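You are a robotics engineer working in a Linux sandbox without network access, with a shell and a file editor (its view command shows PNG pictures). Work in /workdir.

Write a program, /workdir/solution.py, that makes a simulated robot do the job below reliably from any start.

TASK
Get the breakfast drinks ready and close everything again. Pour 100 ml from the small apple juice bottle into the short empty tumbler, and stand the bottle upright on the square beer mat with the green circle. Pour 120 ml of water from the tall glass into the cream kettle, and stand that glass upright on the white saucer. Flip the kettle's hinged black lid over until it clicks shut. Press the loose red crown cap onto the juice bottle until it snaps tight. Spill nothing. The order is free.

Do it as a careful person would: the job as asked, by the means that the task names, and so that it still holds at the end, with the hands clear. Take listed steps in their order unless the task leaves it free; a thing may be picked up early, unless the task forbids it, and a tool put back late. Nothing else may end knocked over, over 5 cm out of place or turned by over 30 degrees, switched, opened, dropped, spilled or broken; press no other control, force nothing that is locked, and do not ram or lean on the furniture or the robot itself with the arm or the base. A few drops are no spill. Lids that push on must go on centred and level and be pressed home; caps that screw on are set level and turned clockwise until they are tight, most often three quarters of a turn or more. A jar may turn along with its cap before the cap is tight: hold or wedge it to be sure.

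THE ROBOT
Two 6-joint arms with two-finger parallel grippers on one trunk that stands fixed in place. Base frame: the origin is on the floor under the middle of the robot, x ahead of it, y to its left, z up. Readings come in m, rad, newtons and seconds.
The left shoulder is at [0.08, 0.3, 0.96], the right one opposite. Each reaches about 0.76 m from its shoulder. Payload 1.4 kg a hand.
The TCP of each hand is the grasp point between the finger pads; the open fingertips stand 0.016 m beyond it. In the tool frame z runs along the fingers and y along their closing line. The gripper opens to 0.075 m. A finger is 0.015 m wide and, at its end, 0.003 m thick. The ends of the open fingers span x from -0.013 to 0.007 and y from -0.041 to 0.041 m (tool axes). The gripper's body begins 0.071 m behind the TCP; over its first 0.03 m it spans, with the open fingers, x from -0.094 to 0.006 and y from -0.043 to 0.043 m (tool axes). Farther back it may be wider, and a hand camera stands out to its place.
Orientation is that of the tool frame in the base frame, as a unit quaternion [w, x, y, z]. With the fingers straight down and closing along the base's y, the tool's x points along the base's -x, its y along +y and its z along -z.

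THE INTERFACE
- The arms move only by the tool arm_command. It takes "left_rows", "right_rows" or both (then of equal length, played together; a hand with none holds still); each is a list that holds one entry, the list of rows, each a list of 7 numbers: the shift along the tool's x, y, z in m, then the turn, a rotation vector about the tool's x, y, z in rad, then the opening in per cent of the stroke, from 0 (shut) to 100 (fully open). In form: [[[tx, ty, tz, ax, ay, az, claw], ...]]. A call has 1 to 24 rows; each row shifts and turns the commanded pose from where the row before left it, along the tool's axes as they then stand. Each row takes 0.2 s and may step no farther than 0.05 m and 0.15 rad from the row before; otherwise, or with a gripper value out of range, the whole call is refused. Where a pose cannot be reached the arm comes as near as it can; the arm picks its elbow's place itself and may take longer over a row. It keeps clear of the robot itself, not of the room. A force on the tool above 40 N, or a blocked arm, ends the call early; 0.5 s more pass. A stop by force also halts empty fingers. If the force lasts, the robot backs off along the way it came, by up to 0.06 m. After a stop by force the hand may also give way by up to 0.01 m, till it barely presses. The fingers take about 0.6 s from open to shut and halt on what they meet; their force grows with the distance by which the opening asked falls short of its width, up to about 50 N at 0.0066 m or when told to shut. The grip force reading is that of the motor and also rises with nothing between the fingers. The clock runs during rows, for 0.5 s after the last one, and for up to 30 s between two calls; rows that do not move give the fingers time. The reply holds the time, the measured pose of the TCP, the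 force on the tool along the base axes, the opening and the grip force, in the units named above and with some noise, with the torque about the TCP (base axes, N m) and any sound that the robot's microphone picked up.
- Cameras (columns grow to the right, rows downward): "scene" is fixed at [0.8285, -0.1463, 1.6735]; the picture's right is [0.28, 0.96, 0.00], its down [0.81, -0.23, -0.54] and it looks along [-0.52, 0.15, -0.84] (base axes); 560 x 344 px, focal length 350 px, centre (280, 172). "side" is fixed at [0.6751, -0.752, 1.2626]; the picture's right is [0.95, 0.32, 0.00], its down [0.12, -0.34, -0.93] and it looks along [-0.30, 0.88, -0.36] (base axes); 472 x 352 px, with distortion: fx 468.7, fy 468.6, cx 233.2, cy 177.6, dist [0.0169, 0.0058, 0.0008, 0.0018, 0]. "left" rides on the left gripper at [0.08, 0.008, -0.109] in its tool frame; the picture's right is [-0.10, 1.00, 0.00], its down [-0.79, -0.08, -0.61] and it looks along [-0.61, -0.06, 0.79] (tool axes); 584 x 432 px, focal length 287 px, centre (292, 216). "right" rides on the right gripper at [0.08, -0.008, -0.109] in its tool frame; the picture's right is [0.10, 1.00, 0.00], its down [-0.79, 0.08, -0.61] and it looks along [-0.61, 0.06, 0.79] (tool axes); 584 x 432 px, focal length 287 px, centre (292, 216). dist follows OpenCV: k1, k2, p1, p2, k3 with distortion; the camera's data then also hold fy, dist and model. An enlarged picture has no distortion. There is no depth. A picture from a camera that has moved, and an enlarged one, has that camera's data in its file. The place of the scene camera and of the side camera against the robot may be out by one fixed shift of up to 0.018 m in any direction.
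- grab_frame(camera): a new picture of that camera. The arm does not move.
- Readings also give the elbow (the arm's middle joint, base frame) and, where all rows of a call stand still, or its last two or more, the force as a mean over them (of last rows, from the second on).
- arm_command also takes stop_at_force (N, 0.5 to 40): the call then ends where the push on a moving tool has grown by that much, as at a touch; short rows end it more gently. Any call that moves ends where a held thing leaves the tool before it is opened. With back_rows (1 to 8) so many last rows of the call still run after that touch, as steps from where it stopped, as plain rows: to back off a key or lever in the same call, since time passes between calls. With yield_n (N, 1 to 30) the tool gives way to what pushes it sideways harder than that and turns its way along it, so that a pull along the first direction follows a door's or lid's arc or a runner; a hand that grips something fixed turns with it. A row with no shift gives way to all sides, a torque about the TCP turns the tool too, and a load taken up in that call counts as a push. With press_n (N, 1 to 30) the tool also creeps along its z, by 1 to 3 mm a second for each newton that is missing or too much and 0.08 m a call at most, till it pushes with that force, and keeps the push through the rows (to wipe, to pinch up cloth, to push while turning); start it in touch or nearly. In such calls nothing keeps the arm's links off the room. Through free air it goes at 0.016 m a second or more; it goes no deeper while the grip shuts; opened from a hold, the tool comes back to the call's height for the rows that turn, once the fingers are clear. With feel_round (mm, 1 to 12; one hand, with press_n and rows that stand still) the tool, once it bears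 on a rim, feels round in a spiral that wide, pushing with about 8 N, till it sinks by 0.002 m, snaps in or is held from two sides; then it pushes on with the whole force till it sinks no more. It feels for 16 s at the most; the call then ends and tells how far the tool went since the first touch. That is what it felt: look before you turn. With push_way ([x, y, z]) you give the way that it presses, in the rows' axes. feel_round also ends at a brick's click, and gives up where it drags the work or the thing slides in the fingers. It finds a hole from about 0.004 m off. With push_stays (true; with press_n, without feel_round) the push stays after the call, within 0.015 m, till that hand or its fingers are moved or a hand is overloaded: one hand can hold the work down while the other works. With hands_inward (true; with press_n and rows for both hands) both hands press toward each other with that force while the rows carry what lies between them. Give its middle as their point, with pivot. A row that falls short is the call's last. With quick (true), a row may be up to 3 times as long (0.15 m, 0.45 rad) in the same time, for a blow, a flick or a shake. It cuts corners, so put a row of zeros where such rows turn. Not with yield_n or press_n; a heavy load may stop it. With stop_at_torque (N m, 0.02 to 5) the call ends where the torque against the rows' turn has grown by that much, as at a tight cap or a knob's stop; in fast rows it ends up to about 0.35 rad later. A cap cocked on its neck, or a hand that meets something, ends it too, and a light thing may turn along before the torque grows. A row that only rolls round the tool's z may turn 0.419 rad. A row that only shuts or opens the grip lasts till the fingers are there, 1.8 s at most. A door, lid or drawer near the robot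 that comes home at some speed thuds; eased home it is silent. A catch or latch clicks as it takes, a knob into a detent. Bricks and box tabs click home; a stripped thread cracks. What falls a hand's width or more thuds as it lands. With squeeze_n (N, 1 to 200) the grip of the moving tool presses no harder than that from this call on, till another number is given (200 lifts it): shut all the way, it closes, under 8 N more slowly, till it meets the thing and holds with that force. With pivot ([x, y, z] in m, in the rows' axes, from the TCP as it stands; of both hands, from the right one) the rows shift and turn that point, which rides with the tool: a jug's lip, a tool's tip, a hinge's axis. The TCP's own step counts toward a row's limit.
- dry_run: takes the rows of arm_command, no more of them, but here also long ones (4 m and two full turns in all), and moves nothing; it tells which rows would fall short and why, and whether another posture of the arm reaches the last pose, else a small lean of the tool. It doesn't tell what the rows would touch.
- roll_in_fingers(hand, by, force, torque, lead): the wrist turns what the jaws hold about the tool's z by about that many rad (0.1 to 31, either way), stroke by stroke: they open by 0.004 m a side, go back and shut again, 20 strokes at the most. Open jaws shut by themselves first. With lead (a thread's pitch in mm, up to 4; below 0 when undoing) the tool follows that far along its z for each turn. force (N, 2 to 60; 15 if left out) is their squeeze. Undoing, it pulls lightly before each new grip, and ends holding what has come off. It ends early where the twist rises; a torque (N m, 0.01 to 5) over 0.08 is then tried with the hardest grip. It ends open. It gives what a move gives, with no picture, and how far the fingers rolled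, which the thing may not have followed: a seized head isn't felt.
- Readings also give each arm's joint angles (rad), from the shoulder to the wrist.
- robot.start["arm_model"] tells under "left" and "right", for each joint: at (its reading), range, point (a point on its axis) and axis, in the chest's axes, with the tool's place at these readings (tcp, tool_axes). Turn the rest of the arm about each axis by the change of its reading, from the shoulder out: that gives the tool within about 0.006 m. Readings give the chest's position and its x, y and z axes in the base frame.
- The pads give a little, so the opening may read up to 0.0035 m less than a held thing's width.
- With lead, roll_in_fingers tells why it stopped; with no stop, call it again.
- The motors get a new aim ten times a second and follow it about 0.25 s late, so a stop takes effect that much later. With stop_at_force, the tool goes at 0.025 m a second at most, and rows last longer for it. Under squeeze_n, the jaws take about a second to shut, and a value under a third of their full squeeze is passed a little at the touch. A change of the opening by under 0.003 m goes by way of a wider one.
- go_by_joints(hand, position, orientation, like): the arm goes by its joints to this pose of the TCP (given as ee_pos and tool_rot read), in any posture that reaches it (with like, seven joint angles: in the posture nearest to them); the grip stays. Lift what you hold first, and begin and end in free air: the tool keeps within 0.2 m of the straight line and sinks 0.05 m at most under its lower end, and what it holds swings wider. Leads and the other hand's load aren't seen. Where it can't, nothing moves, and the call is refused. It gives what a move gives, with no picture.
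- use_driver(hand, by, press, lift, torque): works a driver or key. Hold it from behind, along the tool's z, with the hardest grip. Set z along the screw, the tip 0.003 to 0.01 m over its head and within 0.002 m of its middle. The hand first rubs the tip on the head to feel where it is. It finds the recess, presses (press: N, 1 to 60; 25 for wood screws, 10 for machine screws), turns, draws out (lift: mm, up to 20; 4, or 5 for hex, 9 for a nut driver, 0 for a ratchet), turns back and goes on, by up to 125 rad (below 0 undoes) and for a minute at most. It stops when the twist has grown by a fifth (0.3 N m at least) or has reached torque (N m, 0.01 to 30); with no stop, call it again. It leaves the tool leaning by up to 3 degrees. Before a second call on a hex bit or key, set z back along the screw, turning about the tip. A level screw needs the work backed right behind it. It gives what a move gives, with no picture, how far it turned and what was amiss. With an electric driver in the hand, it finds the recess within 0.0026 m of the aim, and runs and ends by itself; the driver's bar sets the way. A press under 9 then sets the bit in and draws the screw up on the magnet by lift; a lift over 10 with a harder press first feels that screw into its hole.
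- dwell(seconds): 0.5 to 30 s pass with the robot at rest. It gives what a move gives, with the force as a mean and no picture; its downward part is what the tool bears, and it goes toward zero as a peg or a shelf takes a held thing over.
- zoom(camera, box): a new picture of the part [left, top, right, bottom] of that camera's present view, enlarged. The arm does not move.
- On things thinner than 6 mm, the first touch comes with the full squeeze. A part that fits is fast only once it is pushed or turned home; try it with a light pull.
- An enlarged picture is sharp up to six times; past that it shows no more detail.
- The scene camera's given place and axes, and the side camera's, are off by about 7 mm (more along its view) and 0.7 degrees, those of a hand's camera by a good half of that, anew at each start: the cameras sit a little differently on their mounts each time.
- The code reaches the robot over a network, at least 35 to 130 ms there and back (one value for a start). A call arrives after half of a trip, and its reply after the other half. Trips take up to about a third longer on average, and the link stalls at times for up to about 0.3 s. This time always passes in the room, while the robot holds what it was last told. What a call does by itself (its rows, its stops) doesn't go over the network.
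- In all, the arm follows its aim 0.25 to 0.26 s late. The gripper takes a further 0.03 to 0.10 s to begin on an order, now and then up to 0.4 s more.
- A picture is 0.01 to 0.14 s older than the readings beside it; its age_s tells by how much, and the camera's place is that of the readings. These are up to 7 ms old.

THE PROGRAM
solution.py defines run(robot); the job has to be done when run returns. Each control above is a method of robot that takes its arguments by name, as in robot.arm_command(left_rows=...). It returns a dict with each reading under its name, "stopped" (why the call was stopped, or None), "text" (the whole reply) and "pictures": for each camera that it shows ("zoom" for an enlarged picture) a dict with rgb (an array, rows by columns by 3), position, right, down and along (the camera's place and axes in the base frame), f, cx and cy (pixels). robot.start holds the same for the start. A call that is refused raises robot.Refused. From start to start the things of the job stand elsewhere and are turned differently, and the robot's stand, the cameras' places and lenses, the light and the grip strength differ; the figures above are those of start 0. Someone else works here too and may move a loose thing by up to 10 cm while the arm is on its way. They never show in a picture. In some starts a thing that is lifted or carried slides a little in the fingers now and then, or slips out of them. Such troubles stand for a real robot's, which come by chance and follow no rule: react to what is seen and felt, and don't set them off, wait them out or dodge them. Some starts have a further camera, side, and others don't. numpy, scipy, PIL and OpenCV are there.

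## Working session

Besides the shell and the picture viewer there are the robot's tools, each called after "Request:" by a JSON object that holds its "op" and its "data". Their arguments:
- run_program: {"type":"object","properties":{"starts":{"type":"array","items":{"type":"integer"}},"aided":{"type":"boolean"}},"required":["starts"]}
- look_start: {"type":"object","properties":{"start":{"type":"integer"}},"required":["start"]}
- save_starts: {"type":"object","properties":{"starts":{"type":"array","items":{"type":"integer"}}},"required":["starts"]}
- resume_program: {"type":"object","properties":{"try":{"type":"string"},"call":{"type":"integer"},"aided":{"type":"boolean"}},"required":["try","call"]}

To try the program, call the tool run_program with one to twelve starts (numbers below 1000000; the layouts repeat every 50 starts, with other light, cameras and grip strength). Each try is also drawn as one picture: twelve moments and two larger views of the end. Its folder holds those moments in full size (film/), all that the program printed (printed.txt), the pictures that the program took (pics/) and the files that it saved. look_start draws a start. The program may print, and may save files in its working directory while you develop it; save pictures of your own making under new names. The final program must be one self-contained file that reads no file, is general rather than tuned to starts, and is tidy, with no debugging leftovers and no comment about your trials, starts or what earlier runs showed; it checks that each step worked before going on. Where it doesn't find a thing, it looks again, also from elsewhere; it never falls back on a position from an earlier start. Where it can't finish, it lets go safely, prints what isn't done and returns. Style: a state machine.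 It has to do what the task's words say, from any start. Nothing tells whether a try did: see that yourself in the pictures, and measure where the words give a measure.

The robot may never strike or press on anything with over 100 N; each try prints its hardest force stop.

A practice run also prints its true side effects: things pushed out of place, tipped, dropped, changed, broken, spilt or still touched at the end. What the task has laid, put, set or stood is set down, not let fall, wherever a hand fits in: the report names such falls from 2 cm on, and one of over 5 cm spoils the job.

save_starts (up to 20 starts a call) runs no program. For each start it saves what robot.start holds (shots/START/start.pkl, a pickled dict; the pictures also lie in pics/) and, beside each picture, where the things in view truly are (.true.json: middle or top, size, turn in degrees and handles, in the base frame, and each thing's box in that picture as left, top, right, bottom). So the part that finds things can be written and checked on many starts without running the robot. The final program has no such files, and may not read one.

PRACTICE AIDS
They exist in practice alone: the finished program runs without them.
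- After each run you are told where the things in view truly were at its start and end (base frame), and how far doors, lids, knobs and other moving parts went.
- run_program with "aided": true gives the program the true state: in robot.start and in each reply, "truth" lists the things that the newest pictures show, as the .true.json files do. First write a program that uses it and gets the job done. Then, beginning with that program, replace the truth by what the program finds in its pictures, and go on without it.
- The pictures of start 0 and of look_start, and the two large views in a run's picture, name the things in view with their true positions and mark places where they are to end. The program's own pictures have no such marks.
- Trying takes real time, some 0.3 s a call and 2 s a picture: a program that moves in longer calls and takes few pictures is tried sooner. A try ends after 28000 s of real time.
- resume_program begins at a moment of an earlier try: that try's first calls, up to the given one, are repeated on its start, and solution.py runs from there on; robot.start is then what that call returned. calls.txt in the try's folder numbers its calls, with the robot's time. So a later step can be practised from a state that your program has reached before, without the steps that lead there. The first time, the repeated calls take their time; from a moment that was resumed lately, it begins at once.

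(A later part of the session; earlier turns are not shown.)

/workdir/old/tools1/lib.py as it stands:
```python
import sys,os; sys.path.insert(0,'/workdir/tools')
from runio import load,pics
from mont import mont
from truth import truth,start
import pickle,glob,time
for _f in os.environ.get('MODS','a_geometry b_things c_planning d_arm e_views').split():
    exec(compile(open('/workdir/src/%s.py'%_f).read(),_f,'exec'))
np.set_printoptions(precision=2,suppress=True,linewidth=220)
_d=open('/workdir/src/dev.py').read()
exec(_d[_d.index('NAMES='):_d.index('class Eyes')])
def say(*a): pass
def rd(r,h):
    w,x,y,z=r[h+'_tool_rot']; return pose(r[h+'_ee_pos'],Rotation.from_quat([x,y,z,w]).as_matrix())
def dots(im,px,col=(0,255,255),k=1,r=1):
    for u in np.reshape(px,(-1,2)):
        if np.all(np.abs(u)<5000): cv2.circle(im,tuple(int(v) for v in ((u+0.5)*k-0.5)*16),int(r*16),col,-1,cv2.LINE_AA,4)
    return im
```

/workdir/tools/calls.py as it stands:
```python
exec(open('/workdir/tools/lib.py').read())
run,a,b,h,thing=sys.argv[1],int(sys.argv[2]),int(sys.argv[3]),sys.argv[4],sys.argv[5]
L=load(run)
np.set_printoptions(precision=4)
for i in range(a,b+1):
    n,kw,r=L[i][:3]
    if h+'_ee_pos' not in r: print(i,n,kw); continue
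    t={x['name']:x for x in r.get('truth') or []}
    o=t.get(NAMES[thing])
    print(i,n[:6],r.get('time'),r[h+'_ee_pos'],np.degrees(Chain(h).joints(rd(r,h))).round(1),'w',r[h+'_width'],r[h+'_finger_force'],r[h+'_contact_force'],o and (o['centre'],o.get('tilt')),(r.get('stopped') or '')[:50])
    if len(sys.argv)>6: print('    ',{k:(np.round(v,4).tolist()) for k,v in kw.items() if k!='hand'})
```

Request:
{"op": "run_program", "data": {"starts": [1,0,4,5,7,10,18,21], "aided": true}}

```text
start 1: the program ran to its end; ended at 545 s after 311 calls; force stops 0; side effects: apple juice bottle tipped; spilled 155 ml or g; something was spilt; picture: runs/017_start1/film.png
truly, at the start (base frame, m): apple juice bottle middle [0.444, 0.188, 0.841], turned -75.0 degrees; whisky tumbler middle [0.571, 0.162, 0.79], turned 123.0 degrees; beer mat middle [0.416, 0.303, 0.747], turned -80.0 degrees; highball glass middle [0.545, 0.047, 0.821], turned -138.0 degrees; kettle middle [0.553, -0.143, 0.844], turned 23.0 degrees; left saucer middle [0.281, -0.187, 0.753], turned -2.0 degrees; kettle lid middle [0.573, -0.134, 1.002], turned to 81.8 degrees (shut 0.0, open 82.0); crown cap middle [0.3, 0.11, 0.75], turned 90.0 degrees; kettle switch middle [0.613, -0.222, 0.768], turned to 0.0 degrees (shut 0.0, open 14.0); table menu middle [0.77, 0.19, 0.816], turned -90.0 degrees
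truly, at the end (base frame, m): apple juice bottle middle [0.403, 0.157, 0.772], turned 109.0 degrees; whisky tumbler middle [0.571, 0.162, 0.79], turned 123.0 degrees; beer mat middle [0.416, 0.303, 0.747], turned -80.0 degrees; highball glass middle [0.546, 0.045, 0.821], turned -144.0 degrees; kettle middle [0.553, -0.143, 0.844], turned 23.0 degrees; left saucer middle [0.281, -0.187, 0.753], turned -2.0 degrees; kettle lid middle [0.573, -0.134, 1.002], turned to 81.8 degrees (shut 0.0, open 82.0); crown cap middle [0.3, 0.11, 0.75], turned 90.0 degrees
truly, parts that move: kettle lid turns from 0 (shut) to 82 (open) degrees: 81.8 at the start, 81.8 to 81.8 on the way, 81.8 at the end; kettle switch turns from 0 (shut) to 14 (open) degrees: 0 at the start, 0 to 0 on the way, 0 at the end
Trouble with the glass: the glass slipped in the fingers
Trouble with the glass: no free way for the left hand
Trouble with the glass: the glass slipped in the fingers
Trouble with the bottle: the bottle slipped in the fingers
Trouble with the bottle: the bottle is not to be found
Trouble with the bottle: the bottle is not to be found
Trouble with the glass: the bottle is not to be found
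Trouble with the glass: the bottle is not to be found
Trouble with the glass: the bottle is not to be found
Trouble with the bottle: the bottle is not to be found
Trouble with the bottle: the bottle is not to be found
Trouble with the bottle: the bottle is not to be found
Not done: glass, lid, bottle, cap
Poured 0 ml of 100 ml into the tumbler.
Poured 105 ml of 120 ml into the kettle.

start 0: the program ran to its end; ended at 319 s after 253 calls; force stops 0; side effects: none; picture: runs/017_start0/film.png
truly, at the start (base frame, m): apple juice bottle middle [0.604, 0.117, 0.841], turned -54.0 degrees; whisky tumbler middle [0.471, 0.176, 0.79], turned 65.0 degrees; beer mat middle [0.256, 0.205, 0.747], turned -73.0 degrees; highball glass middle [0.52, -0.016, 0.821], turned -1.0 degrees; kettle middle [0.508, -0.222, 0.844], turned -166.0 degrees; left saucer middle [0.282, -0.064, 0.753], turned 93.0 degrees; kettle lid middle [0.488, -0.227, 1.002], turned to 81.8 degrees (shut 0.0, open 82.0); kettle switch middle [0.462, -0.134, 0.768], turned to 0.0 degrees (shut 0.0, open 14.0); crown cap middle [0.3, 0.06, 0.75], turned 90.0 degrees; table menu middle [0.77, 0.14, 0.816], turned -90.0 degrees
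truly, at the end (base frame, m): apple juice bottle middle [0.254, 0.208, 0.843], turned -14.0 degrees; whisky tumbler middle [0.471, 0.176, 0.79], turned 65.0 degrees; beer mat middle [0.256, 0.205, 0.747], turned -73.0 degrees; highball glass middle [0.28, -0.061, 0.827], turned 55.0 degrees; kettle middle [0.508, -0.222, 0.844], turned -166.0 degrees; left saucer middle [0.282, -0.064, 0.753], turned 93.0 degrees; kettle lid middle [0.536, -0.215, 0.945], turned to -0.0 degrees (shut 0.0, open 82.0); crown cap middle [0.254, 0.208, 0.938], turned 26.0 degrees
truly, parts that move: kettle lid turns from 0 (shut) to 82 (open) degrees: 81.8 at the start, -0 to 81.8 on the way, -0 at the end; kettle switch turns from 0 (shut) to 14 (open) degrees: 0 at the start, 0 to 0 on the way, 0 at the end
All done.
Poured 104 ml of 100 ml into the tumbler.
Poured 120 ml of 120 ml into the kettle.

start 4: the program ran to its end; ended at 296 s after 248 calls; force stops 0; side effects: none; picture: runs/017_start4/film.png
truly, at the start (base frame, m): apple juice bottle middle [0.662, 0.174, 0.841], turned -105.0 degrees; whisky tumbler middle [0.779, 0.357, 0.79], turned -105.0 degrees; beer mat middle [0.466, 0.363, 0.747], turned -87.0 degrees; highball glass middle [0.531, 0.093, 0.821], turned -111.0 degrees; kettle middle [0.623, -0.1, 0.844], turned -94.0 degrees; left saucer middle [0.376, -0.077, 0.753], turned 61.0 degrees; kettle lid middle [0.622, -0.122, 1.002], turned to 81.8 degrees (shut 0.0, open 82.0); crown cap middle [0.4, 0.16, 0.75], turned 90.0 degrees; kettle switch middle [0.525, -0.118, 0.768], turned to 0.0 degrees (shut 0.0, open 14.0)
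truly, at the end (base frame, m): apple juice bottle middle [0.471, 0.363, 0.843], turned -98.0 degrees; whisky tumbler middle [0.779, 0.357, 0.79], turned -105.0 degrees; beer mat middle [0.466, 0.363, 0.747], turned -87.0 degrees; highball glass middle [0.378, -0.08, 0.827], turned -156.0 degrees; kettle middle [0.623, -0.1, 0.844], turned -94.0 degrees; left saucer middle [0.376, -0.077, 0.753], turned 61.0 degrees; kettle lid middle [0.625, -0.072, 0.945], turned to -0.0 degrees (shut 0.0, open 82.0); crown cap middle [0.471, 0.363, 0.938], turned 120.0 degrees
truly, parts that move: kettle lid turns from 0 (shut) to 82 (open) degrees: 81.8 at the start, -0 to 81.8 on the way, -0 at the end; kettle switch turns from 0 (shut) to 14 (open) degrees: 0 at the start, 0 to 0 on the way, 0 at the end
All done.
Poured 96 ml of 100 ml into the tumbler.
Poured 122 ml of 120 ml into the kettle.

start 5: the program ran to its end; ended at 344 s after 274 calls; force stops 0; side effects: none; picture: runs/017_start5/film.png
truly, at the start (base frame, m): apple juice bottle middle [0.667, 0.086, 0.841], turned 19.0 degrees; whisky tumbler middle [0.694, 0.211, 0.79], turned -106.0 degrees; beer mat middle [0.486, 0.241, 0.747], turned -104.0 degrees; highball glass middle [0.537, 0.128, 0.821], turned 74.0 degrees; kettle middle [0.621, -0.121, 0.844], turned 128.0 degrees; left saucer middle [0.322, -0.082, 0.753], turned 18.0 degrees; kettle lid middle [0.607, -0.104, 1.002], turned to 81.8 degrees (shut 0.0, open 82.0); crown cap middle [0.35, 0.11, 0.75], turned 90.0 degrees; kettle switch middle [0.683, -0.043, 0.768], turned to 0.0 degrees (shut 0.0, open 14.0); table menu middle [0.82, 0.19, 0.816], turned -90.0 degrees
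truly, at the end (base frame, m): apple juice bottle middle [0.487, 0.24, 0.843], turned 22.0 degrees; whisky tumbler middle [0.694, 0.211, 0.79], turned -106.0 degrees; beer mat middle [0.486, 0.241, 0.747], turned -104.0 degrees; highball glass middle [0.326, -0.076, 0.827], turned 104.0 degrees; kettle middle [0.621, -0.121, 0.844], turned 128.0 degrees; left saucer middle [0.322, -0.082, 0.753], turned 18.0 degrees; kettle lid middle [0.637, -0.144, 0.945], turned to -0.0 degrees (shut 0.0, open 82.0); crown cap middle [0.487, 0.24, 0.938], turned 115.0 degrees
truly, parts that move: kettle lid turns from 0 (shut) to 82 (open) degrees: 81.8 at the start, -0 to 81.8 on the way, -0 at the end; kettle switch turns from 0 (shut) to 14 (open) degrees: 0 at the start, 0 to 0 on the way, 0 at the end
All done.
Poured 98 ml of 100 ml into the tumbler.
Poured 123 ml of 120 ml into the kettle.

start 7: the program ran to its end; ended at 537 s after 415 calls; force stops 0; side effects: none; picture: runs/017_start7/film.png
truly, at the start (base frame, m): apple juice bottle middle [0.581, 0.233, 0.841], turned 47.0 degrees; whisky tumbler middle [0.777, 0.165, 0.79], turned 159.0 degrees; beer mat middle [0.382, 0.214, 0.747], turned 30.0 degrees; highball glass middle [0.515, 0.091, 0.821], turned 120.0 degrees; kettle middle [0.591, -0.15, 0.844], turned -174.0 degrees; left saucer middle [0.366, -0.145, 0.753], turned -170.0 degrees; kettle lid middle [0.569, -0.153, 1.002], turned to 81.8 degrees (shut 0.0, open 82.0); crown cap middle [0.4, 0.11, 0.75], turned 90.0 degrees; kettle switch middle [0.557, -0.056, 0.768], turned to 0.0 degrees (shut 0.0, open 14.0)
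truly, at the end (base frame, m): apple juice bottle middle [0.384, 0.208, 0.843], turned 2.0 degrees; whisky tumbler middle [0.777, 0.165, 0.79], turned 159.0 degrees; beer mat middle [0.383, 0.214, 0.747], turned 30.0 degrees; highball glass middle [0.369, -0.148, 0.827], turned 67.0 degrees; kettle middle [0.591, -0.15, 0.844], turned -174.0 degrees; left saucer middle [0.366, -0.145, 0.753], turned -170.0 degrees; kettle lid middle [0.619, -0.148, 0.945], turned to -0.0 degrees (shut 0.0, open 82.0); crown cap middle [0.384, 0.208, 0.938], turned -32.0 degrees
truly, parts that move: kettle lid turns from 0 (shut) to 82 (open) degrees: 81.8 at the start, -0 to 81.8 on the way, -0 at the end; kettle switch turns from 0 (shut) to 14 (open) degrees: 0 at the start, 0 to 0 on the way, 0 at the end
Trouble with the glass: the glass slipped in the fingers
Trouble with the glass: the glass slipped in the fingers
Trouble with the glass: the glass slipped in the fingers
All done.
Poured 106 ml of 100 ml into the tumbler.
Poured 117 ml of 120 ml into the kettle.

start 10: the program ran to its end; ended at 420 s after 357 calls; force stops 0; side effects: none; picture: runs/017_start10/film.png
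truly, at the start (base frame, m): apple juice bottle middle [0.501, 0.098, 0.841], turned 13.0 degrees; whisky tumbler middle [0.545, 0.238, 0.79], turned 32.0 degrees; beer mat middle [0.347, 0.276, 0.747], turned -132.0 degrees; highball glass middle [0.291, 0.014, 0.821], turned -136.0 degrees; kettle middle [0.61, -0.106, 0.844], turned 1.0 degrees; left saucer middle [0.373, -0.167, 0.753], turned 25.0 degrees; kettle lid middle [0.632, -0.105, 1.002], turned to 81.8 degrees (shut 0.0, open 82.0); crown cap middle [0.3, 0.11, 0.75], turned 90.0 degrees; kettle switch middle [0.636, -0.202, 0.768], turned to 0.0 degrees (shut 0.0, open 14.0); table menu middle [0.77, 0.19, 0.816], turned -90.0 degrees
truly, at the end (base frame, m): apple juice bottle middle [0.348, 0.277, 0.843], turned 43.0 degrees; whisky tumbler middle [0.545, 0.238, 0.79], turned 32.0 degrees; beer mat middle [0.347, 0.276, 0.747], turned -132.0 degrees; highball glass middle [0.375, -0.165, 0.827], turned -165.0 degrees; kettle middle [0.61, -0.106, 0.844], turned 1.0 degrees; left saucer middle [0.373, -0.167, 0.753], turned 25.0 degrees; kettle lid middle [0.582, -0.105, 0.945], turned to -0.0 degrees (shut 0.0, open 82.0); crown cap middle [0.348, 0.277, 0.938], turned 131.0 degrees
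truly, parts that move: kettle lid turns from 0 (shut) to 82 (open) degrees: 81.8 at the start, -0 to 81.8 on the way, -0 at the end; kettle switch turns from 0 (shut) to 14 (open) degrees: 0 at the start, 0 to 0 on the way, 0 at the end
Trouble with the bottle: the bottle slipped in the fingers
All done.
Poured 104 ml of 100 ml into the tumbler.
Poured 123 ml of 120 ml into the kettle.

start 18: the program ran to its end; ended at 462 s after 359 calls; force stops 0; side effects: spilled 7 ml or g; something was spilt; picture: runs/017_start18/film.png
truly, at the start (base frame, m): apple juice bottle middle [0.711, 0.077, 0.841], turned -147.0 degrees; whisky tumbler middle [0.739, 0.274, 0.79], turned -124.0 degrees; beer mat middle [0.453, 0.306, 0.747], turned 37.0 degrees; highball glass middle [0.474, 0.08, 0.821], turned 174.0 degrees; kettle middle [0.629, -0.091, 0.844], turned -158.0 degrees; left saucer middle [0.369, -0.196, 0.753], turned -69.0 degrees; kettle lid middle [0.609, -0.099, 1.002], turned to 81.8 degrees (shut 0.0, open 82.0); crown cap middle [0.4, 0.11, 0.75], turned 90.0 degrees; kettle switch middle [0.571, -0.01, 0.768], turned to 0.0 degrees (shut 0.0, open 14.0)
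truly, at the end (base frame, m): apple juice bottle middle [0.453, 0.307, 0.843], turned -126.0 degrees; whisky tumbler middle [0.739, 0.274, 0.79], turned -124.0 degrees; beer mat middle [0.453, 0.306, 0.747], turned 37.0 degrees; highball glass middle [0.37, -0.194, 0.827], turned -171.0 degrees; kettle middle [0.629, -0.091, 0.844], turned -158.0 degrees; left saucer middle [0.369, -0.196, 0.753], turned -69.0 degrees; kettle lid middle [0.655, -0.081, 0.945], turned to -0.0 degrees (shut 0.0, open 82.0); crown cap middle [0.453, 0.307, 0.938], turned 120.0 degrees
truly, parts that move: kettle lid turns from 0 (shut) to 82 (open) degrees: 81.8 at the start, -0 to 81.8 on the way, -0 at the end; kettle switch turns from 0 (shut) to 14 (open) degrees: 0 at the start, 0 to 0 on the way, 0 at the end
Trouble with the cap: the cap is not to be found
Trouble with the cap: the cap is not to be found
All done.
Poured 102 ml of 100 ml into the tumbler.
Poured 117 ml of 120 ml into the kettle.

start 21: the program ran to its end; ended at 551 s after 410 calls; force stops 0; side effects: none; picture: runs/017_start21/film.png
truly, at the start (base frame, m): apple juice bottle middle [0.623, 0.126, 0.841], turned 3.0 degrees; whisky tumbler middle [0.687, 0.368, 0.79], turned 87.0 degrees; beer mat middle [0.455, 0.225, 0.747], turned -6.0 degrees; highball glass middle [0.547, 0.111, 0.821], turned 92.0 degrees; kettle middle [0.63, -0.093, 0.844], turned -4.0 degrees; left saucer middle [0.269, -0.027, 0.753], turned 104.0 degrees; kettle lid middle [0.652, -0.094, 1.002], turned to 81.8 degrees (shut 0.0, open 82.0); crown cap middle [0.3, 0.16, 0.75], turned 90.0 degrees; kettle switch middle [0.647, -0.191, 0.768], turned to 0.0 degrees (shut 0.0, open 14.0);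 table menu middle [0.77, 0.24, 0.816], turned -90.0 degrees; salt cellar middle [0.79, 0.12, 0.785], turned 90.0 degrees
truly, at the end (base frame, m): apple juice bottle middle [0.457, 0.225, 0.843], turned 13.0 degrees; whisky tumbler middle [0.687, 0.368, 0.79], turned 87.0 degrees; beer mat middle [0.455, 0.225, 0.747], turned -6.0 degrees; highball glass middle [0.267, -0.026, 0.827], turned 139.0 degrees; kettle middle [0.63, -0.093, 0.844], turned -4.0 degrees; left saucer middle [0.269, -0.027, 0.753], turned 104.0 degrees; kettle lid middle [0.602, -0.091, 0.945], turned to -0.0 degrees (shut 0.0, open 82.0); crown cap middle [0.457, 0.225, 0.938], turned 118.0 degrees
truly, parts that move: kettle lid turns from 0 (shut) to 82 (open) degrees: 81.8 at the start, -0 to 81.9 on the way, -0 at the end; kettle switch turns from 0 (shut) to 14 (open) degrees: 0 at the start, 0 to 0 on the way, 0 at the end
Trouble with the glass: the glass is not to be found
Trouble with the glass: the glass is not to be found
Trouble with the glass: the glass is not to be found
Trouble with the bottle: no room to handle the bottle
Trouble with the bottle: no room to handle the bottle
Trouble with the bottle: no room to handle the bottle
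All done.
Poured 97 ml of 100 ml into the tumbler.
Poured 128 ml of 120 ml into the kettle.
```

```bash
cd /workdir && cat > tools/lg <<'E'
#!/bin/bash
# lg RUN FROM TO [exclude-regex]
awk -v a=$2 -v b=$3 '{n=substr($1,2)+0; if(n>=a && n<=b) print}' /workdir/runs/$1/out.txt | grep -v "\['stops so far: [0-9]*'\]" | grep -v "${4:-XXXX}" | sed 's/   */ /g' | cut -c1-${W:-190}
E
chmod +x tools/lg; tools/lg 017_start1 38 175 "locate"
```

```text
[41] standing off by [354.2] true [-263.8, -233.9]
[41] STATE take_vessel glass t 52.4
[42] plan glass left [29.0] [4.9, 0.0, 109.1] pitch 10
[52] grasp glass width 0.0589 tool err [0.8, 0.5, -0.4]
[52] STATE lift_vessel glass t 85.1
[54] lift 0.005 borne 4.4 of 4.7 tool err [0.6, 1.0, -3.2] true err [1.1, 2.5, 0.2, 'tilt 0.3/0']
[55] REPLY go_by_joints stopped (left hand): the held thing left the tool; the commanded pose is now the measured one ['stopped (left hand): the held thing left the tool; the commanded pose 
[55] TROUBLE the glass slipped in the fingers
[55] STATE recover glass t 88.7
[57] STATE clear_hands glass t 91.3
[59] STATE choose glass t 97.9
[59] STATE check_drink glass t 97.9
[64] lookout glass left merit -0.27 [0.5477 0.1078 0.959 ]
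[69] standing off by [355.4] true [-265.8, -235.9]
[69] STATE take_vessel glass t 108.7
[70] plan glass left [29.0] [4.9, 0.0, 109.1] pitch 10
[79] grasp glass width 0.0584 tool err [1.9, -0.0, 0.8]
[79] STATE lift_vessel glass t 122.6
[81] lift 0.005 borne 4.3 of 4.7 tool err [1.7, 1.1, -2.3] true err [-0.4, 1.7, -0.1, 'tilt 0.2/1']
[81] !!! MOVED highball glass [0.548, 0.048, 0.823] [0.549, 0.048, 0.842] go_by_joints
[82] lift 0.02 borne 3.9 of 4.7 tool err [2.2, -0.6, 1.3] true err [-0.6, -0.2, -0.6, 'tilt 0.5/1']
[82] !!! MOVED highball glass [0.549, 0.048, 0.842] [0.547, 0.049, 0.859] go_by_joints
[83] lift 0.04 borne 4.4 of 4.7 tool err [1.1, 0.2, -0.5] true err [-0.1, -0.1, 0.7, 'tilt 0.3/1']
[83] !!! MOVED highball glass [0.547, 0.049, 0.859] [0.546, 0.049, 0.878] go_by_joints
[84] lift 0.06 borne 4.4 of 4.7 tool err [0.1, 0.8, -2.4] true err [-0.2, 0.4, -0.2, 'tilt 0.4/1']
[85] grip glass turn 0.0 [0.8, -0.1, -0.0] q 0.65 seen 0.84 first err [-0.2, 0.4, -0.2, 'tilt 0.4/1'] fit err [0.6, 0.2, -0.2, 'tilt 0.4/1']
[85] STATE carry_to_receiver glass t 126.8
[88] pour plan [28.6] way/turn [ 53. -74.] [45.2, 19.3, -0.6]
[88] !!! MOVED highball glass [0.546, 0.049, 0.878] [0.427, -0.281, 1.074] arm_command
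[89] STATE pour_pulse glass t 133.0
[90] !!! MOVED highball glass [0.427, -0.281, 1.074] [0.453, -0.245, 1.019] arm_command
[92] grip glass turn 0.0 [-1.3, -0.5, -6.1] q 0.65 seen 0.89 first err [6.7, 2.7, 3.4, 'tilt 41.8/41'] fit err [2.9, -0.2, -0.7, 'tilt 41.8/41']
[93] !!! MOVED highball glass [0.453, -0.245, 1.019] [0.461, -0.239, 1.018] go_by_joints
[99] ready: tool err [-1.1, -0.6, -3.8] true err [0.1, -2.8, -0.2, 'tilt 54.0/53']
[99] PULSE glass peak 79.13 error 0.00 expect 112.0 from 193.9
[99] !!! MOVED highball glass [0.464, -0.231, 0.986] [0.456, -0.23, 0.988] arm_command
[100] REPLY arm_command stopped in row 22 (left hand): the arm was blocked; the commanded pose is now the measured one ['stops so far: 1', 'stopped in row 22 (left hand): the arm was blocked
[100] !!! MOVED highball glass [0.456, -0.23, 0.988] [0.46, -0.237, 1.004] go_by_joints
[101] !!! MOVED highball glass [0.46, -0.237, 1.004] [0.426, -0.279, 1.073] arm_command
[103] grip glass turn 3.8 [1.8, -2.2, 0.4] q 0.63 seen 0.93 first err [5.0, -4.1, 4.7, 'tilt 0.7/4'] fit err [1.2, -3.1, 5.0, 'tilt 4.3/4']
[105] level glass ['scene'] 0.0530 88.8 ml q 0.67 seen 0.83 rival 0.56
[105] POURED glass 105.2 (expected 112.0) error now -0.79
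[105] STATE carry_to_receiver glass t 154.2
[108] TROUBLE no free way for the left hand
[108] STATE recover glass t 154.2
[108] stand plan [29.7]
[108] !!! MOVED highball glass [0.426, -0.279, 1.073] [0.545, 0.047, 0.883] arm_command
[109] !!! MOVED highball glass [0.545, 0.047, 0.883] [0.545, 0.048, 0.861] go_by_joints
[110] !!! MOVED highball glass [0.545, 0.048, 0.861] [0.546, 0.048, 0.847] go_by_joints
[111] !!! MOVED highball glass [0.546, 0.048, 0.847] [0.546, 0.048, 0.832] go_by_joints
[112] !!! MOVED highball glass [0.546, 0.048, 0.832] [0.545, 0.048, 0.821] go_by_joints
[115] down: tool err [0.2, -1.4, 2.5] true err [2.1, -1.4, 2.4, 'tilt 0.5/0']
[117] STATE clear_hands glass t 167.8
[119] STATE choose glass t 174.7
[119] STATE check_drink glass t 174.7
[123] standing off by [354.5] true [-264.8, -234.9]
[123] STATE take_vessel glass t 174.7
[124] plan glass left [29.1] [4.9, 0.0, 109.1] pitch 10
[132] grasp glass width 0.058 tool err [1.3, 0.6, 0.1]
[132] STATE lift_vessel glass t 188.4
[134] lift 0.005 borne 3.4 of 3.7 tool err [0.6, 1.0, -3.6] true err [1.8, 0.4, 0.3, 'tilt 0.3/1']
[135] lift 0.02 borne 1.7 of 3.7 tool err [5.2, -2.0, 19.0] true err [8.1, -0.8, 38.6, 'tilt 3.4/0']
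[135] TROUBLE the glass slipped in the fingers
[135] STATE recover glass t 191.4
[137] STATE clear_hands glass t 193.8
[139] STATE choose glass t 200.7
[139] STATE check_drink bottle t 200.7
[144] lookout glass right merit -0.29 [ 0.4836 -0.008 0.9484]
[149] standing off by [118.2] true [-28.5, 115.4]
[149] STATE take_vessel bottle t 212.5
[150] plan bottle right [25.1] [4.7, 0.0, 80.2] pitch 21
[163] grasp bottle width 0.0548 tool err [-0.2, 0.0, -0.2]
[163] STATE lift_vessel bottle t 228.8
[165] lift 0.005 borne 4.4 of 4.5 tool err [2.1, -2.1, -4.3] true err [2.8, -1.4, 1.0, 'tilt 0.2/0']
[166] lift 0.02 borne 4.1 of 4.5 tool err [1.8, -0.8, -3.8] true err [1.4, -1.1, 1.5, 'tilt 0.5/0']
[167] lift 0.04 borne 4.3 of 4.5 tool err [1.4, -2.3, -5.1] true err [2.1, -1.6, 1.2, 'tilt 0.2/0']
[168] lift 0.06 borne 4.4 of 4.5 tool err [1.5, -1.8, -5.9] true err [1.2, -1.1, 1.3, 'tilt 0.3/0']
[169] grip bottle turn 0.0 [-0.4, 1.0, 0.4] q 0.79 seen 0.68 first err [1.2, -1.1, 1.3, 'tilt 0.3/0'] fit err [0.1, -0.8, 1.7, 'tilt 0.3/0']
[169] STATE carry_to_receiver bottle t 232.9
[172] pour plan [26.3] way/turn [-28. 59.] [47.5, 17.7, 0.0]
[173] STATE pour_pulse bottle t 236.2
```

```bash
cd /workdir && tools/lg 017_start1 172 200 "locate" | head -40; OMP_NUM_THREADS=1 python3 tools/calls.py 017_start1 52 58 left glass | cut -c1-230;  OMP_NUM_THREADS=1 python3 tools/calls.py 017_start1 133 138 left glass | cut -c1-230; OMP_NUM_THREADS=1 python3 tools/calls.py 017_start1 172 184 right bottle | cut -c1-230
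```

```text
[172] pour plan [26.3] way/turn [-28. 59.] [47.5, 17.7, 0.0]
[173] STATE pour_pulse bottle t 236.2
[176] grip bottle turn 33.1 [-39.0, -18.6, 25.9] q 0.74 seen 0.52 first err [2.2, -2.1, 2.0, 'tilt 56.5/57'] fit err [21.7, -10.6, -11.0, 'tilt 76.5/57']
[177] REPLY arm_command stopped in row 22 (right hand): the arm was blocked; the commanded pose is now the measured one ['stops so far: 2', 'stopped in row 22 (right hand): the arm was block
[178] TROUBLE the bottle slipped in the fingers
[178] STATE recover bottle t 246.7
[178] stand plan [-14.4]
[185] down: tool err [-2.5, 10.2, 60.1] true err [7.5, -17.3, 10.5, 'tilt 2.5/37']
[185] !!! MOVED apple juice bottle [0.432, 0.216, 0.89] [0.431, 0.209, 0.839] arm_command
[187] STATE clear_hands bottle t 256.6
[187] !!! MOVED apple juice bottle [0.431, 0.21, 0.839] [0.403, 0.157, 0.772] arm_command
[190] STATE choose bottle t 266.6
[190] STATE check_drink bottle t 266.6
[195] lookout bottle right merit -0.16 [0.3923 0.1127 1.0032]
[198] lookout bottle left merit -0.22 [0.3926 0.2982 1.016 ]
52 arm_co 85.1 [0.5419, 0.045, 0.8714] [-34.9  40.7 122.  -65.4  24.4  -2.8] w 0.0589 50.4 [-2.4, 3.1, 2.2] ([0.545, 0.047, 0.821], 0) 
53 go_by_ 86.0 [0.5422, 0.0447, 0.8727] [-34.9  40.6 122.  -65.4  24.4  -2.8] w 0.0589 50.4 [0.0, -0.1, -3.2] ([0.545, 0.047, 0.821], 0) 
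54 go_by_ 86.8 [0.5427, 0.045, 0.8767] [-34.8  40.  122.  -65.   24.2  -2.6] w 0.0589 49.7 [3.2, -2.8, -10.2] ([0.545, 0.047, 0.823], 0) 
55 go_by_ 88.7 [0.5493, 0.0407, 0.9311] [-34.7  34.7 121.7 -66.1  24.   -2.8] w 0.0 37.8 [-0.6, -0.1, -0.1] ([0.547, 0.049, 0.821], 0) stopped (left hand): the held thing left the tool;
56 arm_co 90.5 [0.5493, 0.0406, 0.9312] [-34.7  34.7 121.7 -66.   24.   -2.8] w 0.0746 0.0 [0.2, -0.5, -0.7] ([0.547, 0.049, 0.821], 0) 
57 go_by_ 91.3 [0.55, 0.0417, 0.9324] [-34.7  34.7 121.6 -66.2  24.3  -2.7] w 0.0746 0.0 [-1.3, 0.8, -0.6] ([0.547, 0.049, 0.821], 0) 
58 arm_co 93.9 [0.4654, 0.0545, 0.9985] [-41.2  10.6 137.7 -58.2  30.5  -3. ] w 0.0746 0.0 [5.2, -3.6, -2.9] ([0.547, 0.049, 0.821], 0) 
133 go_by_ 189.2 [0.5451, 0.043, 0.873] [-34.8  40.8 121.  -64.6  24.2  -2.9] w 0.058 49.6 [-2.9, 0.1, -1.0] ([0.546, 0.047, 0.821], 1) 
134 go_by_ 190.0 [0.5447, 0.043, 0.8756] [-34.9  40.4 121.2 -64.5  24.1  -2.7] w 0.058 49.6 [5.0, -3.5, -7.8] ([0.546, 0.047, 0.822], 1) 
135 go_by_ 191.4 [0.5484, 0.0406, 0.9137] [-34.8  35.9 121.1 -63.4  24.1  -2.8] w 0.058 49.4 [0.4, 0.1, -0.9] ([0.546, 0.044, 0.821], 0) 
136 arm_co 193.0 [0.5492, 0.0397, 0.9187] [-34.8  35.8 121.2 -64.6  24.1  -2.8] w 0.0751 0.0 [-0.4, -0.6, -1.7] ([0.546, 0.045, 0.821], 0) 
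137 go_by_ 193.8 [0.5496, 0.0403, 0.9187] [-34.7  35.8 121.1 -64.4  24.   -2.8] w 0.0751 0.0 [0.7, -0.8, -1.4] ([0.546, 0.045, 0.821], 0) 
138 arm_co 196.4 [0.4656, 0.0544, 0.9867] [-41.   11.5 137.6 -56.7  29.9  -3. ] w 0.0751 0.0 [3.5, -1.7, -1.8] ([0.546, 0.045, 0.821], 0) 
172 zoom {'camera': 'scene', 'box': [304, 142, 357, 196]}
173 arm_co 236.2 [0.3783, 0.2681, 0.9989] [ 67.4  43.1  70.7  -5.9 -29.9  10.2] w 0.0548 50.7 [-3.1, -8.8, -5.6] ([0.392, 0.255, 0.981], 0) 
174 zoom {'camera': 'scene', 'box': [311, 129, 352, 170]}
175 arm_co 240.0 [0.4422, 0.239, 0.9348] [48.3 51.8 63.3  5.3 13.9 50.6] w 0.0548 50.3 [-3.7, -3.3, -4.1] ([0.464, 0.219, 0.915], 57) 
176 zoom {'camera': 'scene', 'box': [275, 90, 333, 148]}
177 arm_co 245.9 [0.3636, 0.2712, 0.9531] [ 71.2  55.3  88.6 -67.3 -35.6 -11.3] w 0.0548 50.0 [0.8, 0.5, -1.0] ([0.377, 0.264, 0.93], 27) stopped in row 22 (right hand): the arm was blocke
178 go_by_ 246.7 [0.3627, 0.272, 0.9799] [ 71.3  55.2  88.  -73.1 -34.9 -12.4] w 0.0548 50.2 [0.3, -2.4, -5.3] ([0.377, 0.266, 0.954], 32) 
179 arm_co 248.9 [0.4222, 0.2103, 0.8992] [ 68.9  74.5  70.1 -83.8 -60.3 -25.7] w 0.0548 49.9 [0.5, 0.1, -3.1] ([0.434, 0.211, 0.883], 33) 
180 go_by_ 249.8 [0.4216, 0.2141, 0.8991] [ 69.1  76.5  67.1 -85.1 -60.3 -27.3] w 0.0548 50.3 [-3.4, -9.1, 6.3] ([0.433, 0.216, 0.885], 34) 
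181 go_by_ 250.6 [0.4211, 0.2147, 0.8985] [ 69.3  77.9  65.  -85.9 -61.  -28.4] w 0.0548 49.7 [-3.5, -6.6, 8.2] ([0.434, 0.216, 0.886], 34) 
182 go_by_ 251.4 [0.4206, 0.2169, 0.8982] [ 69.5  79.8  61.9 -87.  -61.4 -29.9] w 0.0548 49.9 [-5.5, -12.6, 12.4] ([0.433, 0.219, 0.888], 35) 
183 go_by_ 252.3 [0.4199, 0.2171, 0.897] [ 69.7  81.4  59.3 -88.  -62.1 -31.2] w 0.0548 49.6 [-4.5, -6.1, 14.0] ([0.433, 0.219, 0.889], 36) 
184 go_by_ 253.1 [0.419, 0.2146, 0.8967] [ 69.7  82.   58.8 -89.5 -62.7 -32.1] w 0.0548 49.5 [-7.4, -12.2, 17.3] ([0.432, 0.217, 0.889], 37) 
```

```bash
cd /workdir && for s in 0 1 4 5 7 10 18 21; do echo == $s; W=175 tools/lg 017_start$s 0 999 "locate" | grep "^\[[0-9]*\] grip" | sed 's/first err/|/; s/fit err/|/; s/tilt //g; s/[][,'"'"']//g'; done
```

```text
== 0
57 grip glass turn 0.0 -0.5 -1.0 -1.0 q 0.76 seen 0.86 | -3.3 0.3 -0.7 0.2/0 | -3.3 -0.7 -1.7 0.2/0
64 grip glass turn 0.0 0.3 -0.1 0.3 q 0.72 seen 0.93 | -1.8 -0.1 3.1 41.8/42 | -1.5 -0.5 3.1 41.8/42
71 grip glass turn 0.0 0.9 -2.4 -2.1 q 0.76 seen 0.92 | -3.3 3.1 -0.2 0.5/1 | -3.4 0.6 -2.3 0.5/1
78 grip glass turn 0.0 3.1 1.3 5.3 q 0.80 seen 0.90 | 1.5 -4.1 0.4 0.3/1 | 0.4 -0.9 5.8 0.3/1
126 grip bottle turn 0.0 0.6 0.1 0.1 q 0.66 seen 0.87 | -1.8 -2.7 0.3 0.2/0 | -1.4 -2.2 0.3 0.2/0
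133 grip bottle turn 0.0 1.6 -1.1 2.5 q 0.68 seen 0.79 | -0.5 -0.8 2.3 56.9/57 | 2.3 -2.0 2.3 56.9/57
141 grip bottle turn 0.0 3.3 -0.1 -3.8 q 0.67 seen 0.95 | -3.0 -1.5 3.0 0.2/0 | -0.3 0.3 -0.9 0.2/0
148 grip bottle turn 0.0 0.6 0.0 0.9 q 0.62 seen 0.82 | 1.8 -1.4 2.2 0.5/1 | 2.0 -0.8 3.1 0.5/1
160 grip bottle turn 0.0 1.4 -1.2 2.6 q 0.66 seen 0.78 | -0.7 -0.6 3.2 56.8/57 | 2.1 -2.1 3.3 56.8/57
168 grip bottle turn 0.0 3.0 -0.0 -3.0 q 0.67 seen 0.95 | -2.9 -1.6 3.0 0.3/0 | -0.4 0.1 0.0 0.3/0
175 grip bottle turn 0.0 0.7 0.2 1.6 q 0.69 seen 0.82 | 2.4 -2.0 2.4 0.6/1 | 2.4 -1.3 4.0 0.6/1
== 1
85 grip glass turn 0.0 0.8 -0.1 -0.0 q 0.65 seen 0.84 | -0.2 0.4 -0.2 0.4/1 | 0.6 0.2 -0.2 0.4/1
92 grip glass turn 0.0 -1.3 -0.5 -6.1 q 0.65 seen 0.89 | 6.7 2.7 3.4 41.8/41 | 2.9 -0.2 -0.7 41.8/41
103 grip glass turn 3.8 1.8 -2.2 0.4 q 0.63 seen 0.93 | 5.0 -4.1 4.7 0.7/4 | 1.2 -3.1 5.0 4.3/4
169 grip bottle turn 0.0 -0.4 1.0 0.4 q 0.79 seen 0.68 | 1.2 -1.1 1.3 0.3/0 | 0.1 -0.8 1.7 0.3/0
176 grip bottle turn 33.1 -39.0 -18.6 25.9 q 0.74 seen 0.52 | 2.2 -2.1 2.0 56.5/57 | 21.7 -10.6 -11.0 76.5/57
== 4
57 grip glass turn 0.0 -0.2 0.3 1.4 q 0.67 seen 0.96 | -1.2 0.9 -0.7 0.4/1 | -1.3 1.2 0.6 0.4/1
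64 grip glass turn 0.0 0.8 -1.2 0.8 q 0.75 seen 0.94 | -1.1 0.6 2.8 41.7/42 | -1.3 -0.9 2.4 41.7/42
72 grip glass turn 0.0 -1.2 -4.8 -0.5 q 0.72 seen 0.96 | 0.5 3.2 0.2 0.0/0 | -2.9 -0.4 -0.3 0.0/0
81 grip glass turn 0.0 1.1 -1.6 0.8 q 0.72 seen 0.94 | -1.1 0.7 2.5 41.6/42 | -1.3 -1.3 1.9 41.6/42
89 grip glass turn 0.0 -1.0 -4.9 -1.4 q 0.73 seen 0.96 | 0.0 3.4 1.1 0.2/0 | -3.3 -0.4 -0.3 0.2/0
96 grip glass turn 0.0 -0.9 1.3 0.3 q 0.72 seen 0.84 | 0.8 -2.6 1.6 0.3/2 | 1.2 -1.1 1.9 0.3/2
143 grip bottle turn 0.0 -1.9 -2.6 -1.0 q 0.48 seen 0.97 | 1.3 0.5 -0.6 0.1/0 | -1.0 -1.7 -1.6 0.1/0
150 grip bottle turn 0.0 -2.7 3.4 -0.8 q 0.74 seen 0.63 | 1.6 -1.5 -1.5 56.8/57 | -1.1 0.4 1.3 56.8/57
157 grip bottle turn 0.0 -3.8 -0.7 2.6 q 0.51 seen 0.96 | 2.0 2.6 -0.6 0.3/0 | -1.7 1.4 2.1 0.3/0
166 grip bottle turn 0.0 -6.4 1.5 -0.4 q 0.69 seen 0.72 | 2.6 -0.3 -1.3 56.7/56 | -3.5 -0.7 1.1 56.7/56
173 grip bottle turn 0.0 -3.1 -0.4 2.5 q 0.53 seen 0.96 | 1.8 2.9 -0.1 0.4/0 | -1.1 1.9 2.4 0.4/0
180 grip bottle turn 0.0 -3.1 -1.6 5.7 q 0.62 seen 0.96 | 3.0 0.4 -2.5 0.2/0 | -0.0 -1.3 3.2 0.2/0
== 5
59 grip glass turn 0.0 0.7 2.4 -0.1 q 0.78 seen 0.94 | -0.2 -4.9 -0.6 0.2/0 | -1.2 -2.6 -0.7 0.2/0
67 grip glass turn 0.0 1.1 -0.5 -5.5 q 0.72 seen 0.96 | -5.7 -2.4 2.6 41.6/42 | -3.6 -5.8 -1.3 41.6/42
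74 grip glass turn 0.0 2.2 -1.9 -4.0 q 0.78 seen 0.51 | -5.6 -4.7 -0.2 0.8/2 | -2.9 -6.0 -4.1 0.8/2
83 grip glass turn 0.0 1.0 -0.4 -5.2 q 0.73 seen 0.96 | -5.0 -2.0 2.6 41.9/42 | -3.1 -5.2 -1.1 41.9/42
93 grip glass turn 4.7 15.3 1.4 -2.2 q 0.86 seen 0.50 | -8.8 -5.9 0.3 0.3/6 | -0.4 -2.2 -2.1 5.0/6
100 grip glass turn 3.6 10.3 5.2 -4.6 q 0.79 seen 0.95 | -1.4 -10.4 3.2 0.3/5 | -5.0 -3.7 -1.6 3.3/5
151 grip bottle turn 0.0 1.9 -1.5 1.6 q 0.73 seen 0.95 | -0.7 -0.7 -0.8 0.1/0 | 0.4 -2.8 0.8 0.1/0
158 grip bottle turn 0.0 -1.2 0.1 2.1 q 0.44 seen 0.72 | 3.0 -0.8 -1.3 57.0/57 | 1.8 -2.2 0.3 57.0/57
166 grip bottle turn 0.0 0.3 -1.8 2.1 q 0.61 seen 0.72 | 4.8 -1.3 -1.3 0.5/1 | 4.1 -3.0 0.8 0.5/1
175 grip bottle turn 0.0 -3.2 0.1 8.6 q 0.45 seen 0.71 | 4.8 -1.0 -1.8 57.2/56 | 1.2 -7.0 4.2 57.2/56
183 grip bottle turn 0.0 -0.3 -1.1 3.1 q 0.60 seen 0.69 | 5.2 -1.2 -1.6 0.5/1 | 4.3 -1.9 1.4 0.5/1
190 grip bottle turn 0.0 -0.8 -0.4 5.4 q 0.62 seen 0.91 | 4.3 -1.3 -1.8 0.3/1 | 3.4 -1.5 3.6 0.3/1
== 7
57 grip bottle turn 0.0 0.8 0.3 -0.5 q 0.66 seen 0.96 | -3.6 0.4 -0.8 0.1/0 | -2.7 0.6 -1.3 0.1/0
64 grip bottle turn 0.0 1.4 -1.7 0.9 q 0.81 seen 0.70 | -3.9 -1.3 0.4 56.8/57 | -2.8 -3.1 -0.7 56.8/57
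73 grip bottle turn 0.0 0.7 -0.8 -4.9 q 0.57 seen 0.93 | -4.4 2.0 1.4 1.9/2 | -3.7 1.4 -3.5 1.9/2
82 grip bottle turn 0.0 1.0 -3.0 1.8 q 0.71 seen 0.71 | -3.1 -1.3 1.6 56.6/57 | -2.6 -4.4 0.0 56.6/57
90 grip bottle turn 0.0 1.3 -0.6 -3.1 q 0.50 seen 0.93 | -4.4 1.5 2.1 0.7/1 | -3.1 1.2 -1.1 0.7/1
97 grip bottle turn 2.8 -3.5 -3.5 -1.1 q 0.71 seen 1.00 | -2.3 3.5 -0.9 0.2/0 | -4.3 0.4 -2.1 2.7/0
177 grip glass turn 0.0 1.4 0.3 2.4 q 0.76 seen 0.84 | -2.7 -2.9 -0.8 0.2/1 | -1.8 -1.8 1.6 0.2/1
184 grip glass turn 0.0 2.1 1.9 -2.0 q 0.69 seen 0.85 | -4.0 -3.0 -1.6 41.9/42 | -2.2 -0.1 -2.3 41.9/42
192 grip glass turn 0.0 3.6 2.3 2.4 q 0.70 seen 0.95 | -4.3 -3.7 -2.0 1.2/1 | -0.9 -1.2 0.5 1.2/1
201 grip glass turn 17.2 -35.4 2.5 22.2 q 0.73 seen 0.95 | -3.3 -3.3 -1.4 41.9/41 | -12.0 -14.2 17.0 49.6/41
243 grip glass turn 0.0 0.8 0.4 2.8 q 0.77 seen 0.79 | -0.5 -4.5 -0.3 0.2/0 | -0.2 -3.6 2.5 0.2/0
251 grip glass turn 0.0 2.8 1.6 28.1 q 0.50 seen 0.78 | -2.0 -3.6 -1.1 41.6/41 | -4.6 16.8 18.3 41.6/41
293 grip glass turn 0.0 1.0 0.3 2.7 q 0.80 seen 0.77 | -1.7 -4.2 0.1 0.1/0 | -1.1 -3.3 2.7 0.1/0
301 grip glass turn 0.0 3.6 1.5 28.3 q 0.49 seen 0.77 | -2.5 -4.3 -1.2 41.9/41 | -4.4 16.6 18.2 41.9/41
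347 grip glass turn 0.0 -0.4 0.2 0.6 q 0.69 seen 0.72 | -1.0 -2.2 -0.3 0.3/2 | -1.4 -2.3 0.2 0.3/2
354 grip glass turn 0.0 1.5 0.5 -1.3 q 0.65 seen 0.84 | -2.8 -2.1 -1.9 41.9/41 | -1.7 -0.7 -2.8 41.9/41
361 grip glass turn 0.0 1.8 1.3 3.4 q 0.62 seen 0.95 | -2.8 -2.4 -3.7 0.6/1 | -1.2 -0.9 -0.3 0.6/1
370 grip glass turn 10.0 -19.8 1.7 9.9 q 0.72 seen 0.81 | -3.0 -1.7 -2.0 41.7/40 | -7.8 -6.9 6.8 45.1/40
377 grip glass turn 0.7 1.1 1.6 3.6 q 0.66 seen 0.93 | -2.2 -2.5 -5.2 9.7/10 | -1.1 -0.8 -1.3 9.1/10
384 grip glass turn 0.7 -2.0 -1.2 3.1 q 0.75 seen 0.96 | -3.2 1.1 -5.6 0.8/2 | -4.6 0.1 -2.6 0.2/2
== 10
57 grip glass turn 0.0 0.9 -0.2 1.4 q 0.77 seen 0.67 | -0.4 1.2 0.3 0.2/0 | -0.1 2.1 1.7 0.2/0
64 grip glass turn 0.0 1.0 2.4 -0.7 q 0.75 seen 0.84 | 0.8 -2.3 0.5 41.8/42 | 1.2 0.3 1.2 41.8/42
71 grip glass turn 0.0 1.0 0.4 -0.8 q 0.61 seen 0.94 | -1.0 2.1 1.9 0.3/1 | -0.1 2.7 1.1 0.3/1
80 grip glass turn 3.3 -9.1 3.8 2.5 q 0.76 seen 0.95 | 2.0 -1.8 0.8 41.8/41 | -2.0 -1.7 6.0 42.9/41
87 grip glass turn 1.5 0.9 -0.9 -1.7 q 0.67 seen 0.93 | 0.9 3.1 3.0 2.9/5 | 0.2 2.0 1.2 4.4/5
96 grip glass turn 1.8 -9.8 2.8 3.1 q 0.77 seen 0.95 | 4.9 -1.6 1.0 42.0/41 | -1.0 -3.6 6.8 42.6/41
103 grip glass turn 2.8 1.7 -1.3 -1.4 q 0.68 seen 0.93 | 1.9 2.3 2.8 1.2/4 | 0.3 0.6 1.3 4.0/4
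112 grip glass turn 0.5 -6.1 1.6 1.4 q 0.88 seen 0.95 | 4.9 -1.5 0.9 42.8/42 | 0.4 -2.8 4.3 43.0/42
119 grip glass turn 2.0 1.5 -0.9 -1.4 q 0.69 seen 0.93 | 1.5 2.1 2.8 0.1/3 | 0.6 1.1 1.4 2.0/3
126 grip glass turn 2.0 2.5 0.6 2.2 q 0.69 seen 0.89 | 1.8 1.3 0.3 2.4/1 | 1.3 1.7 2.5 0.7/1
174 grip bottle turn 0.0 2.4 0.5 3.1 q 0.74 seen 0.88 | -1.3 -1.9 1.0 0.4/0 | 0.2 0.1 4.1 0.4/0
181 grip bottle turn 0.0 2.1 1.5 5.0 q 0.71 seen 0.59 | 0.7 -3.2 2.7 56.9/56 | 5.0 -2.4 6.3 56.9/56
189 grip bottle turn 0.0 2.5 -1.6 -0.9 q 0.61 seen 0.84 | -2.3 -1.7 4.2 1.3/1 | 0.3 -0.2 3.2 1.3/1
198 grip bottle turn 3.8 7.7 2.0 7.8 q 0.72 seen 0.60 | 1.5 -2.5 2.6 56.7/56 | 7.2 -2.8 8.2 56.1/56
205 grip bottle turn 3.8 6.6 -1.5 -2.3 q 0.58 seen 0.84 | -1.5 0.2 5.4 4.2/1 | -0.1 -0.3 2.9 0.4/1
214 grip bottle turn 13.4 22.6 2.1 21.8 q 0.58 seen 0.60 | 3.7 -2.4 3.5 57.1/56 | 18.3 -6.0 15.6 55.0/56
256 grip bottle turn 0.0 0.3 0.2 1.1 q 0.71 seen 0.88 | -1.6 1.8 -0.0 0.3/1 | -1.6 2.1 1.1 0.3/1
263 grip bottle turn 4.4 8.6 1.7 8.3 q 0.65 seen 0.57 | 0.9 -2.2 2.3 56.6/56 | 6.8 -2.7 8.1 56.4/56
271 grip bottle turn 0.3 2.3 -1.6 -1.2 q 0.61 seen 0.86 | -1.5 -0.7 3.7 4.4/4 | 0.6 0.3 2.3 4.0/4
278 grip bottle turn 0.3 1.2 -0.3 0.9 q 0.72 seen 0.84 | -1.5 1.1 0.9 0.1/1 | -1.0 1.6 1.8 0.3/1
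== 18
57 grip glass turn 0.0 0.2 1.4 -0.5 q 0.83 seen 0.96 | -2.1 -1.7 0.3 0.2/0 | -3.0 -0.6 -0.1 0.2/0
64 grip glass turn 0.0 -3.3 3.7 -2.6 q 0.84 seen 0.96 | 1.7 -4.2 -1.7 41.8/42 | -3.0 -1.4 -0.5 41.8/42
72 grip glass turn 0.0 -1.5 4.2 0.2 q 0.67 seen 0.97 | 1.6 -3.9 -0.2 0.7/1 | -1.7 -1.0 0.1 0.7/1
79 grip glass turn 0.0 0.7 4.8 1.8 q 0.82 seen 0.96 | -0.8 -4.4 -2.4 0.6/1 | -4.6 -1.4 -0.5 0.6/1
126 grip bottle turn 0.0 0.6 -0.9 3.5 q 0.68 seen 0.95 | -3.0 2.9 -0.6 0.2/0 | -2.7 1.8 3.0 0.2/0
133 grip bottle turn 12.8 7.2 4.0 10.6 q 0.62 seen 0.69 | -4.6 0.8 -1.6 57.0/57 | -16.4 -6.0 7.9 56.1/57
143 grip bottle turn 2.6 6.7 -2.2 -6.1 q 0.67 seen 0.71 | -3.7 2.8 0.9 13.7/14 | -2.5 0.8 -5.8 11.1/14
152 grip bottle turn 2.6 1.6 -0.3 13.3 q 0.49 seen 0.86 | -5.0 0.3 -1.1 57.1/57 | -4.4 -11.0 6.2 56.7/57
161 grip bottle turn 2.6 6.2 -2.3 -8.5 q 0.62 seen 0.75 | -4.9 2.6 -0.3 3.8/4 | -3.3 0.6 -9.0 1.2/4
170 grip bottle turn 2.6 1.4 -0.1 12.8 q 0.48 seen 0.86 | -4.5 0.9 -0.7 57.2/57 | -4.3 -10.0 6.4 56.9/57
179 grip bottle turn 2.6 6.4 -2.0 -9.0 q 0.62 seen 0.76 | -5.8 2.3 -0.2 3.6/4 | -4.0 0.6 -9.4 1.0/4
186 grip bottle turn 2.6 2.8 -0.1 2.4 q 0.59 seen 0.88 | -3.7 -0.7 -3.3 2.4/2 | -5.2 -0.9 -0.9 0.2/2
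== 21
205 grip glass turn 0.0 -2.2 2.6 17.6 q 0.42 seen 0.23 | -1.7 -3.5 -0.7 0.1/0 | -5.0 -2.6 16.9 0.1/0
212 grip glass turn 0.0 -5.8 5.6 -19.8 q 0.32 seen 0.15 | 0.6 -3.5 -2.3 41.7/41 | -12.6 9.5 -13.0 41.7/41
220 grip glass turn 3.6 7.1 7.0 8.0 q 0.70 seen 0.43 | -0.5 -2.0 -1.3 0.2/1 | 8.0 8.7 6.5 3.7/1
227 grip glass turn 32.6 -45.9 5.4 9.7 q 0.48 seen 0.48 | 2.6 -2.8 -0.4 0.2/1 | -3.3 -7.8 -2.5 32.6/1
244 grip glass turn 0.0 2.2 -2.6 -23.8 q 0.24 seen 0.12 | 2.8 -3.1 -0.3 0.3/1 | 5.6 -1.0 -24.1 0.3/1
306 grip bottle turn 0.0 -0.9 0.6 1.5 q 0.66 seen 0.84 | -1.7 0.4 -0.4 0.2/0 | -2.3 1.3 1.0 0.2/0
313 grip bottle turn 0.0 -0.3 0.8 -0.6 q 0.70 seen 0.57 | -1.5 0.2 0.1 57.1/56 | -1.8 1.1 0.5 57.1/56
320 grip bottle turn 0.0 -26.7 -25.6 -48.0 q 0.00 seen 0.00 | -2.6 0.4 -0.5 0.6/1 | -33.1 -19.8 -48.8 0.6/1
329 grip bottle turn 2.6 4.7 0.3 4.7 q 0.80 seen 0.57 | -1.5 0.9 0.8 57.0/56 | -0.8 -2.7 3.5 56.8/56
336 grip bottle turn 2.6 -19.5 -26.1 -43.9 q 0.00 seen 0.00 | -2.5 0.4 0.6 2.6/2 | -32.1 -20.5 -42.6 0.7/2
343 grip bottle turn 2.6 2.1 1.2 4.8 q 0.44 seen 0.84 | -2.9 0.7 -3.4 2.8/2 | -4.6 2.3 1.4 0.2/2
```

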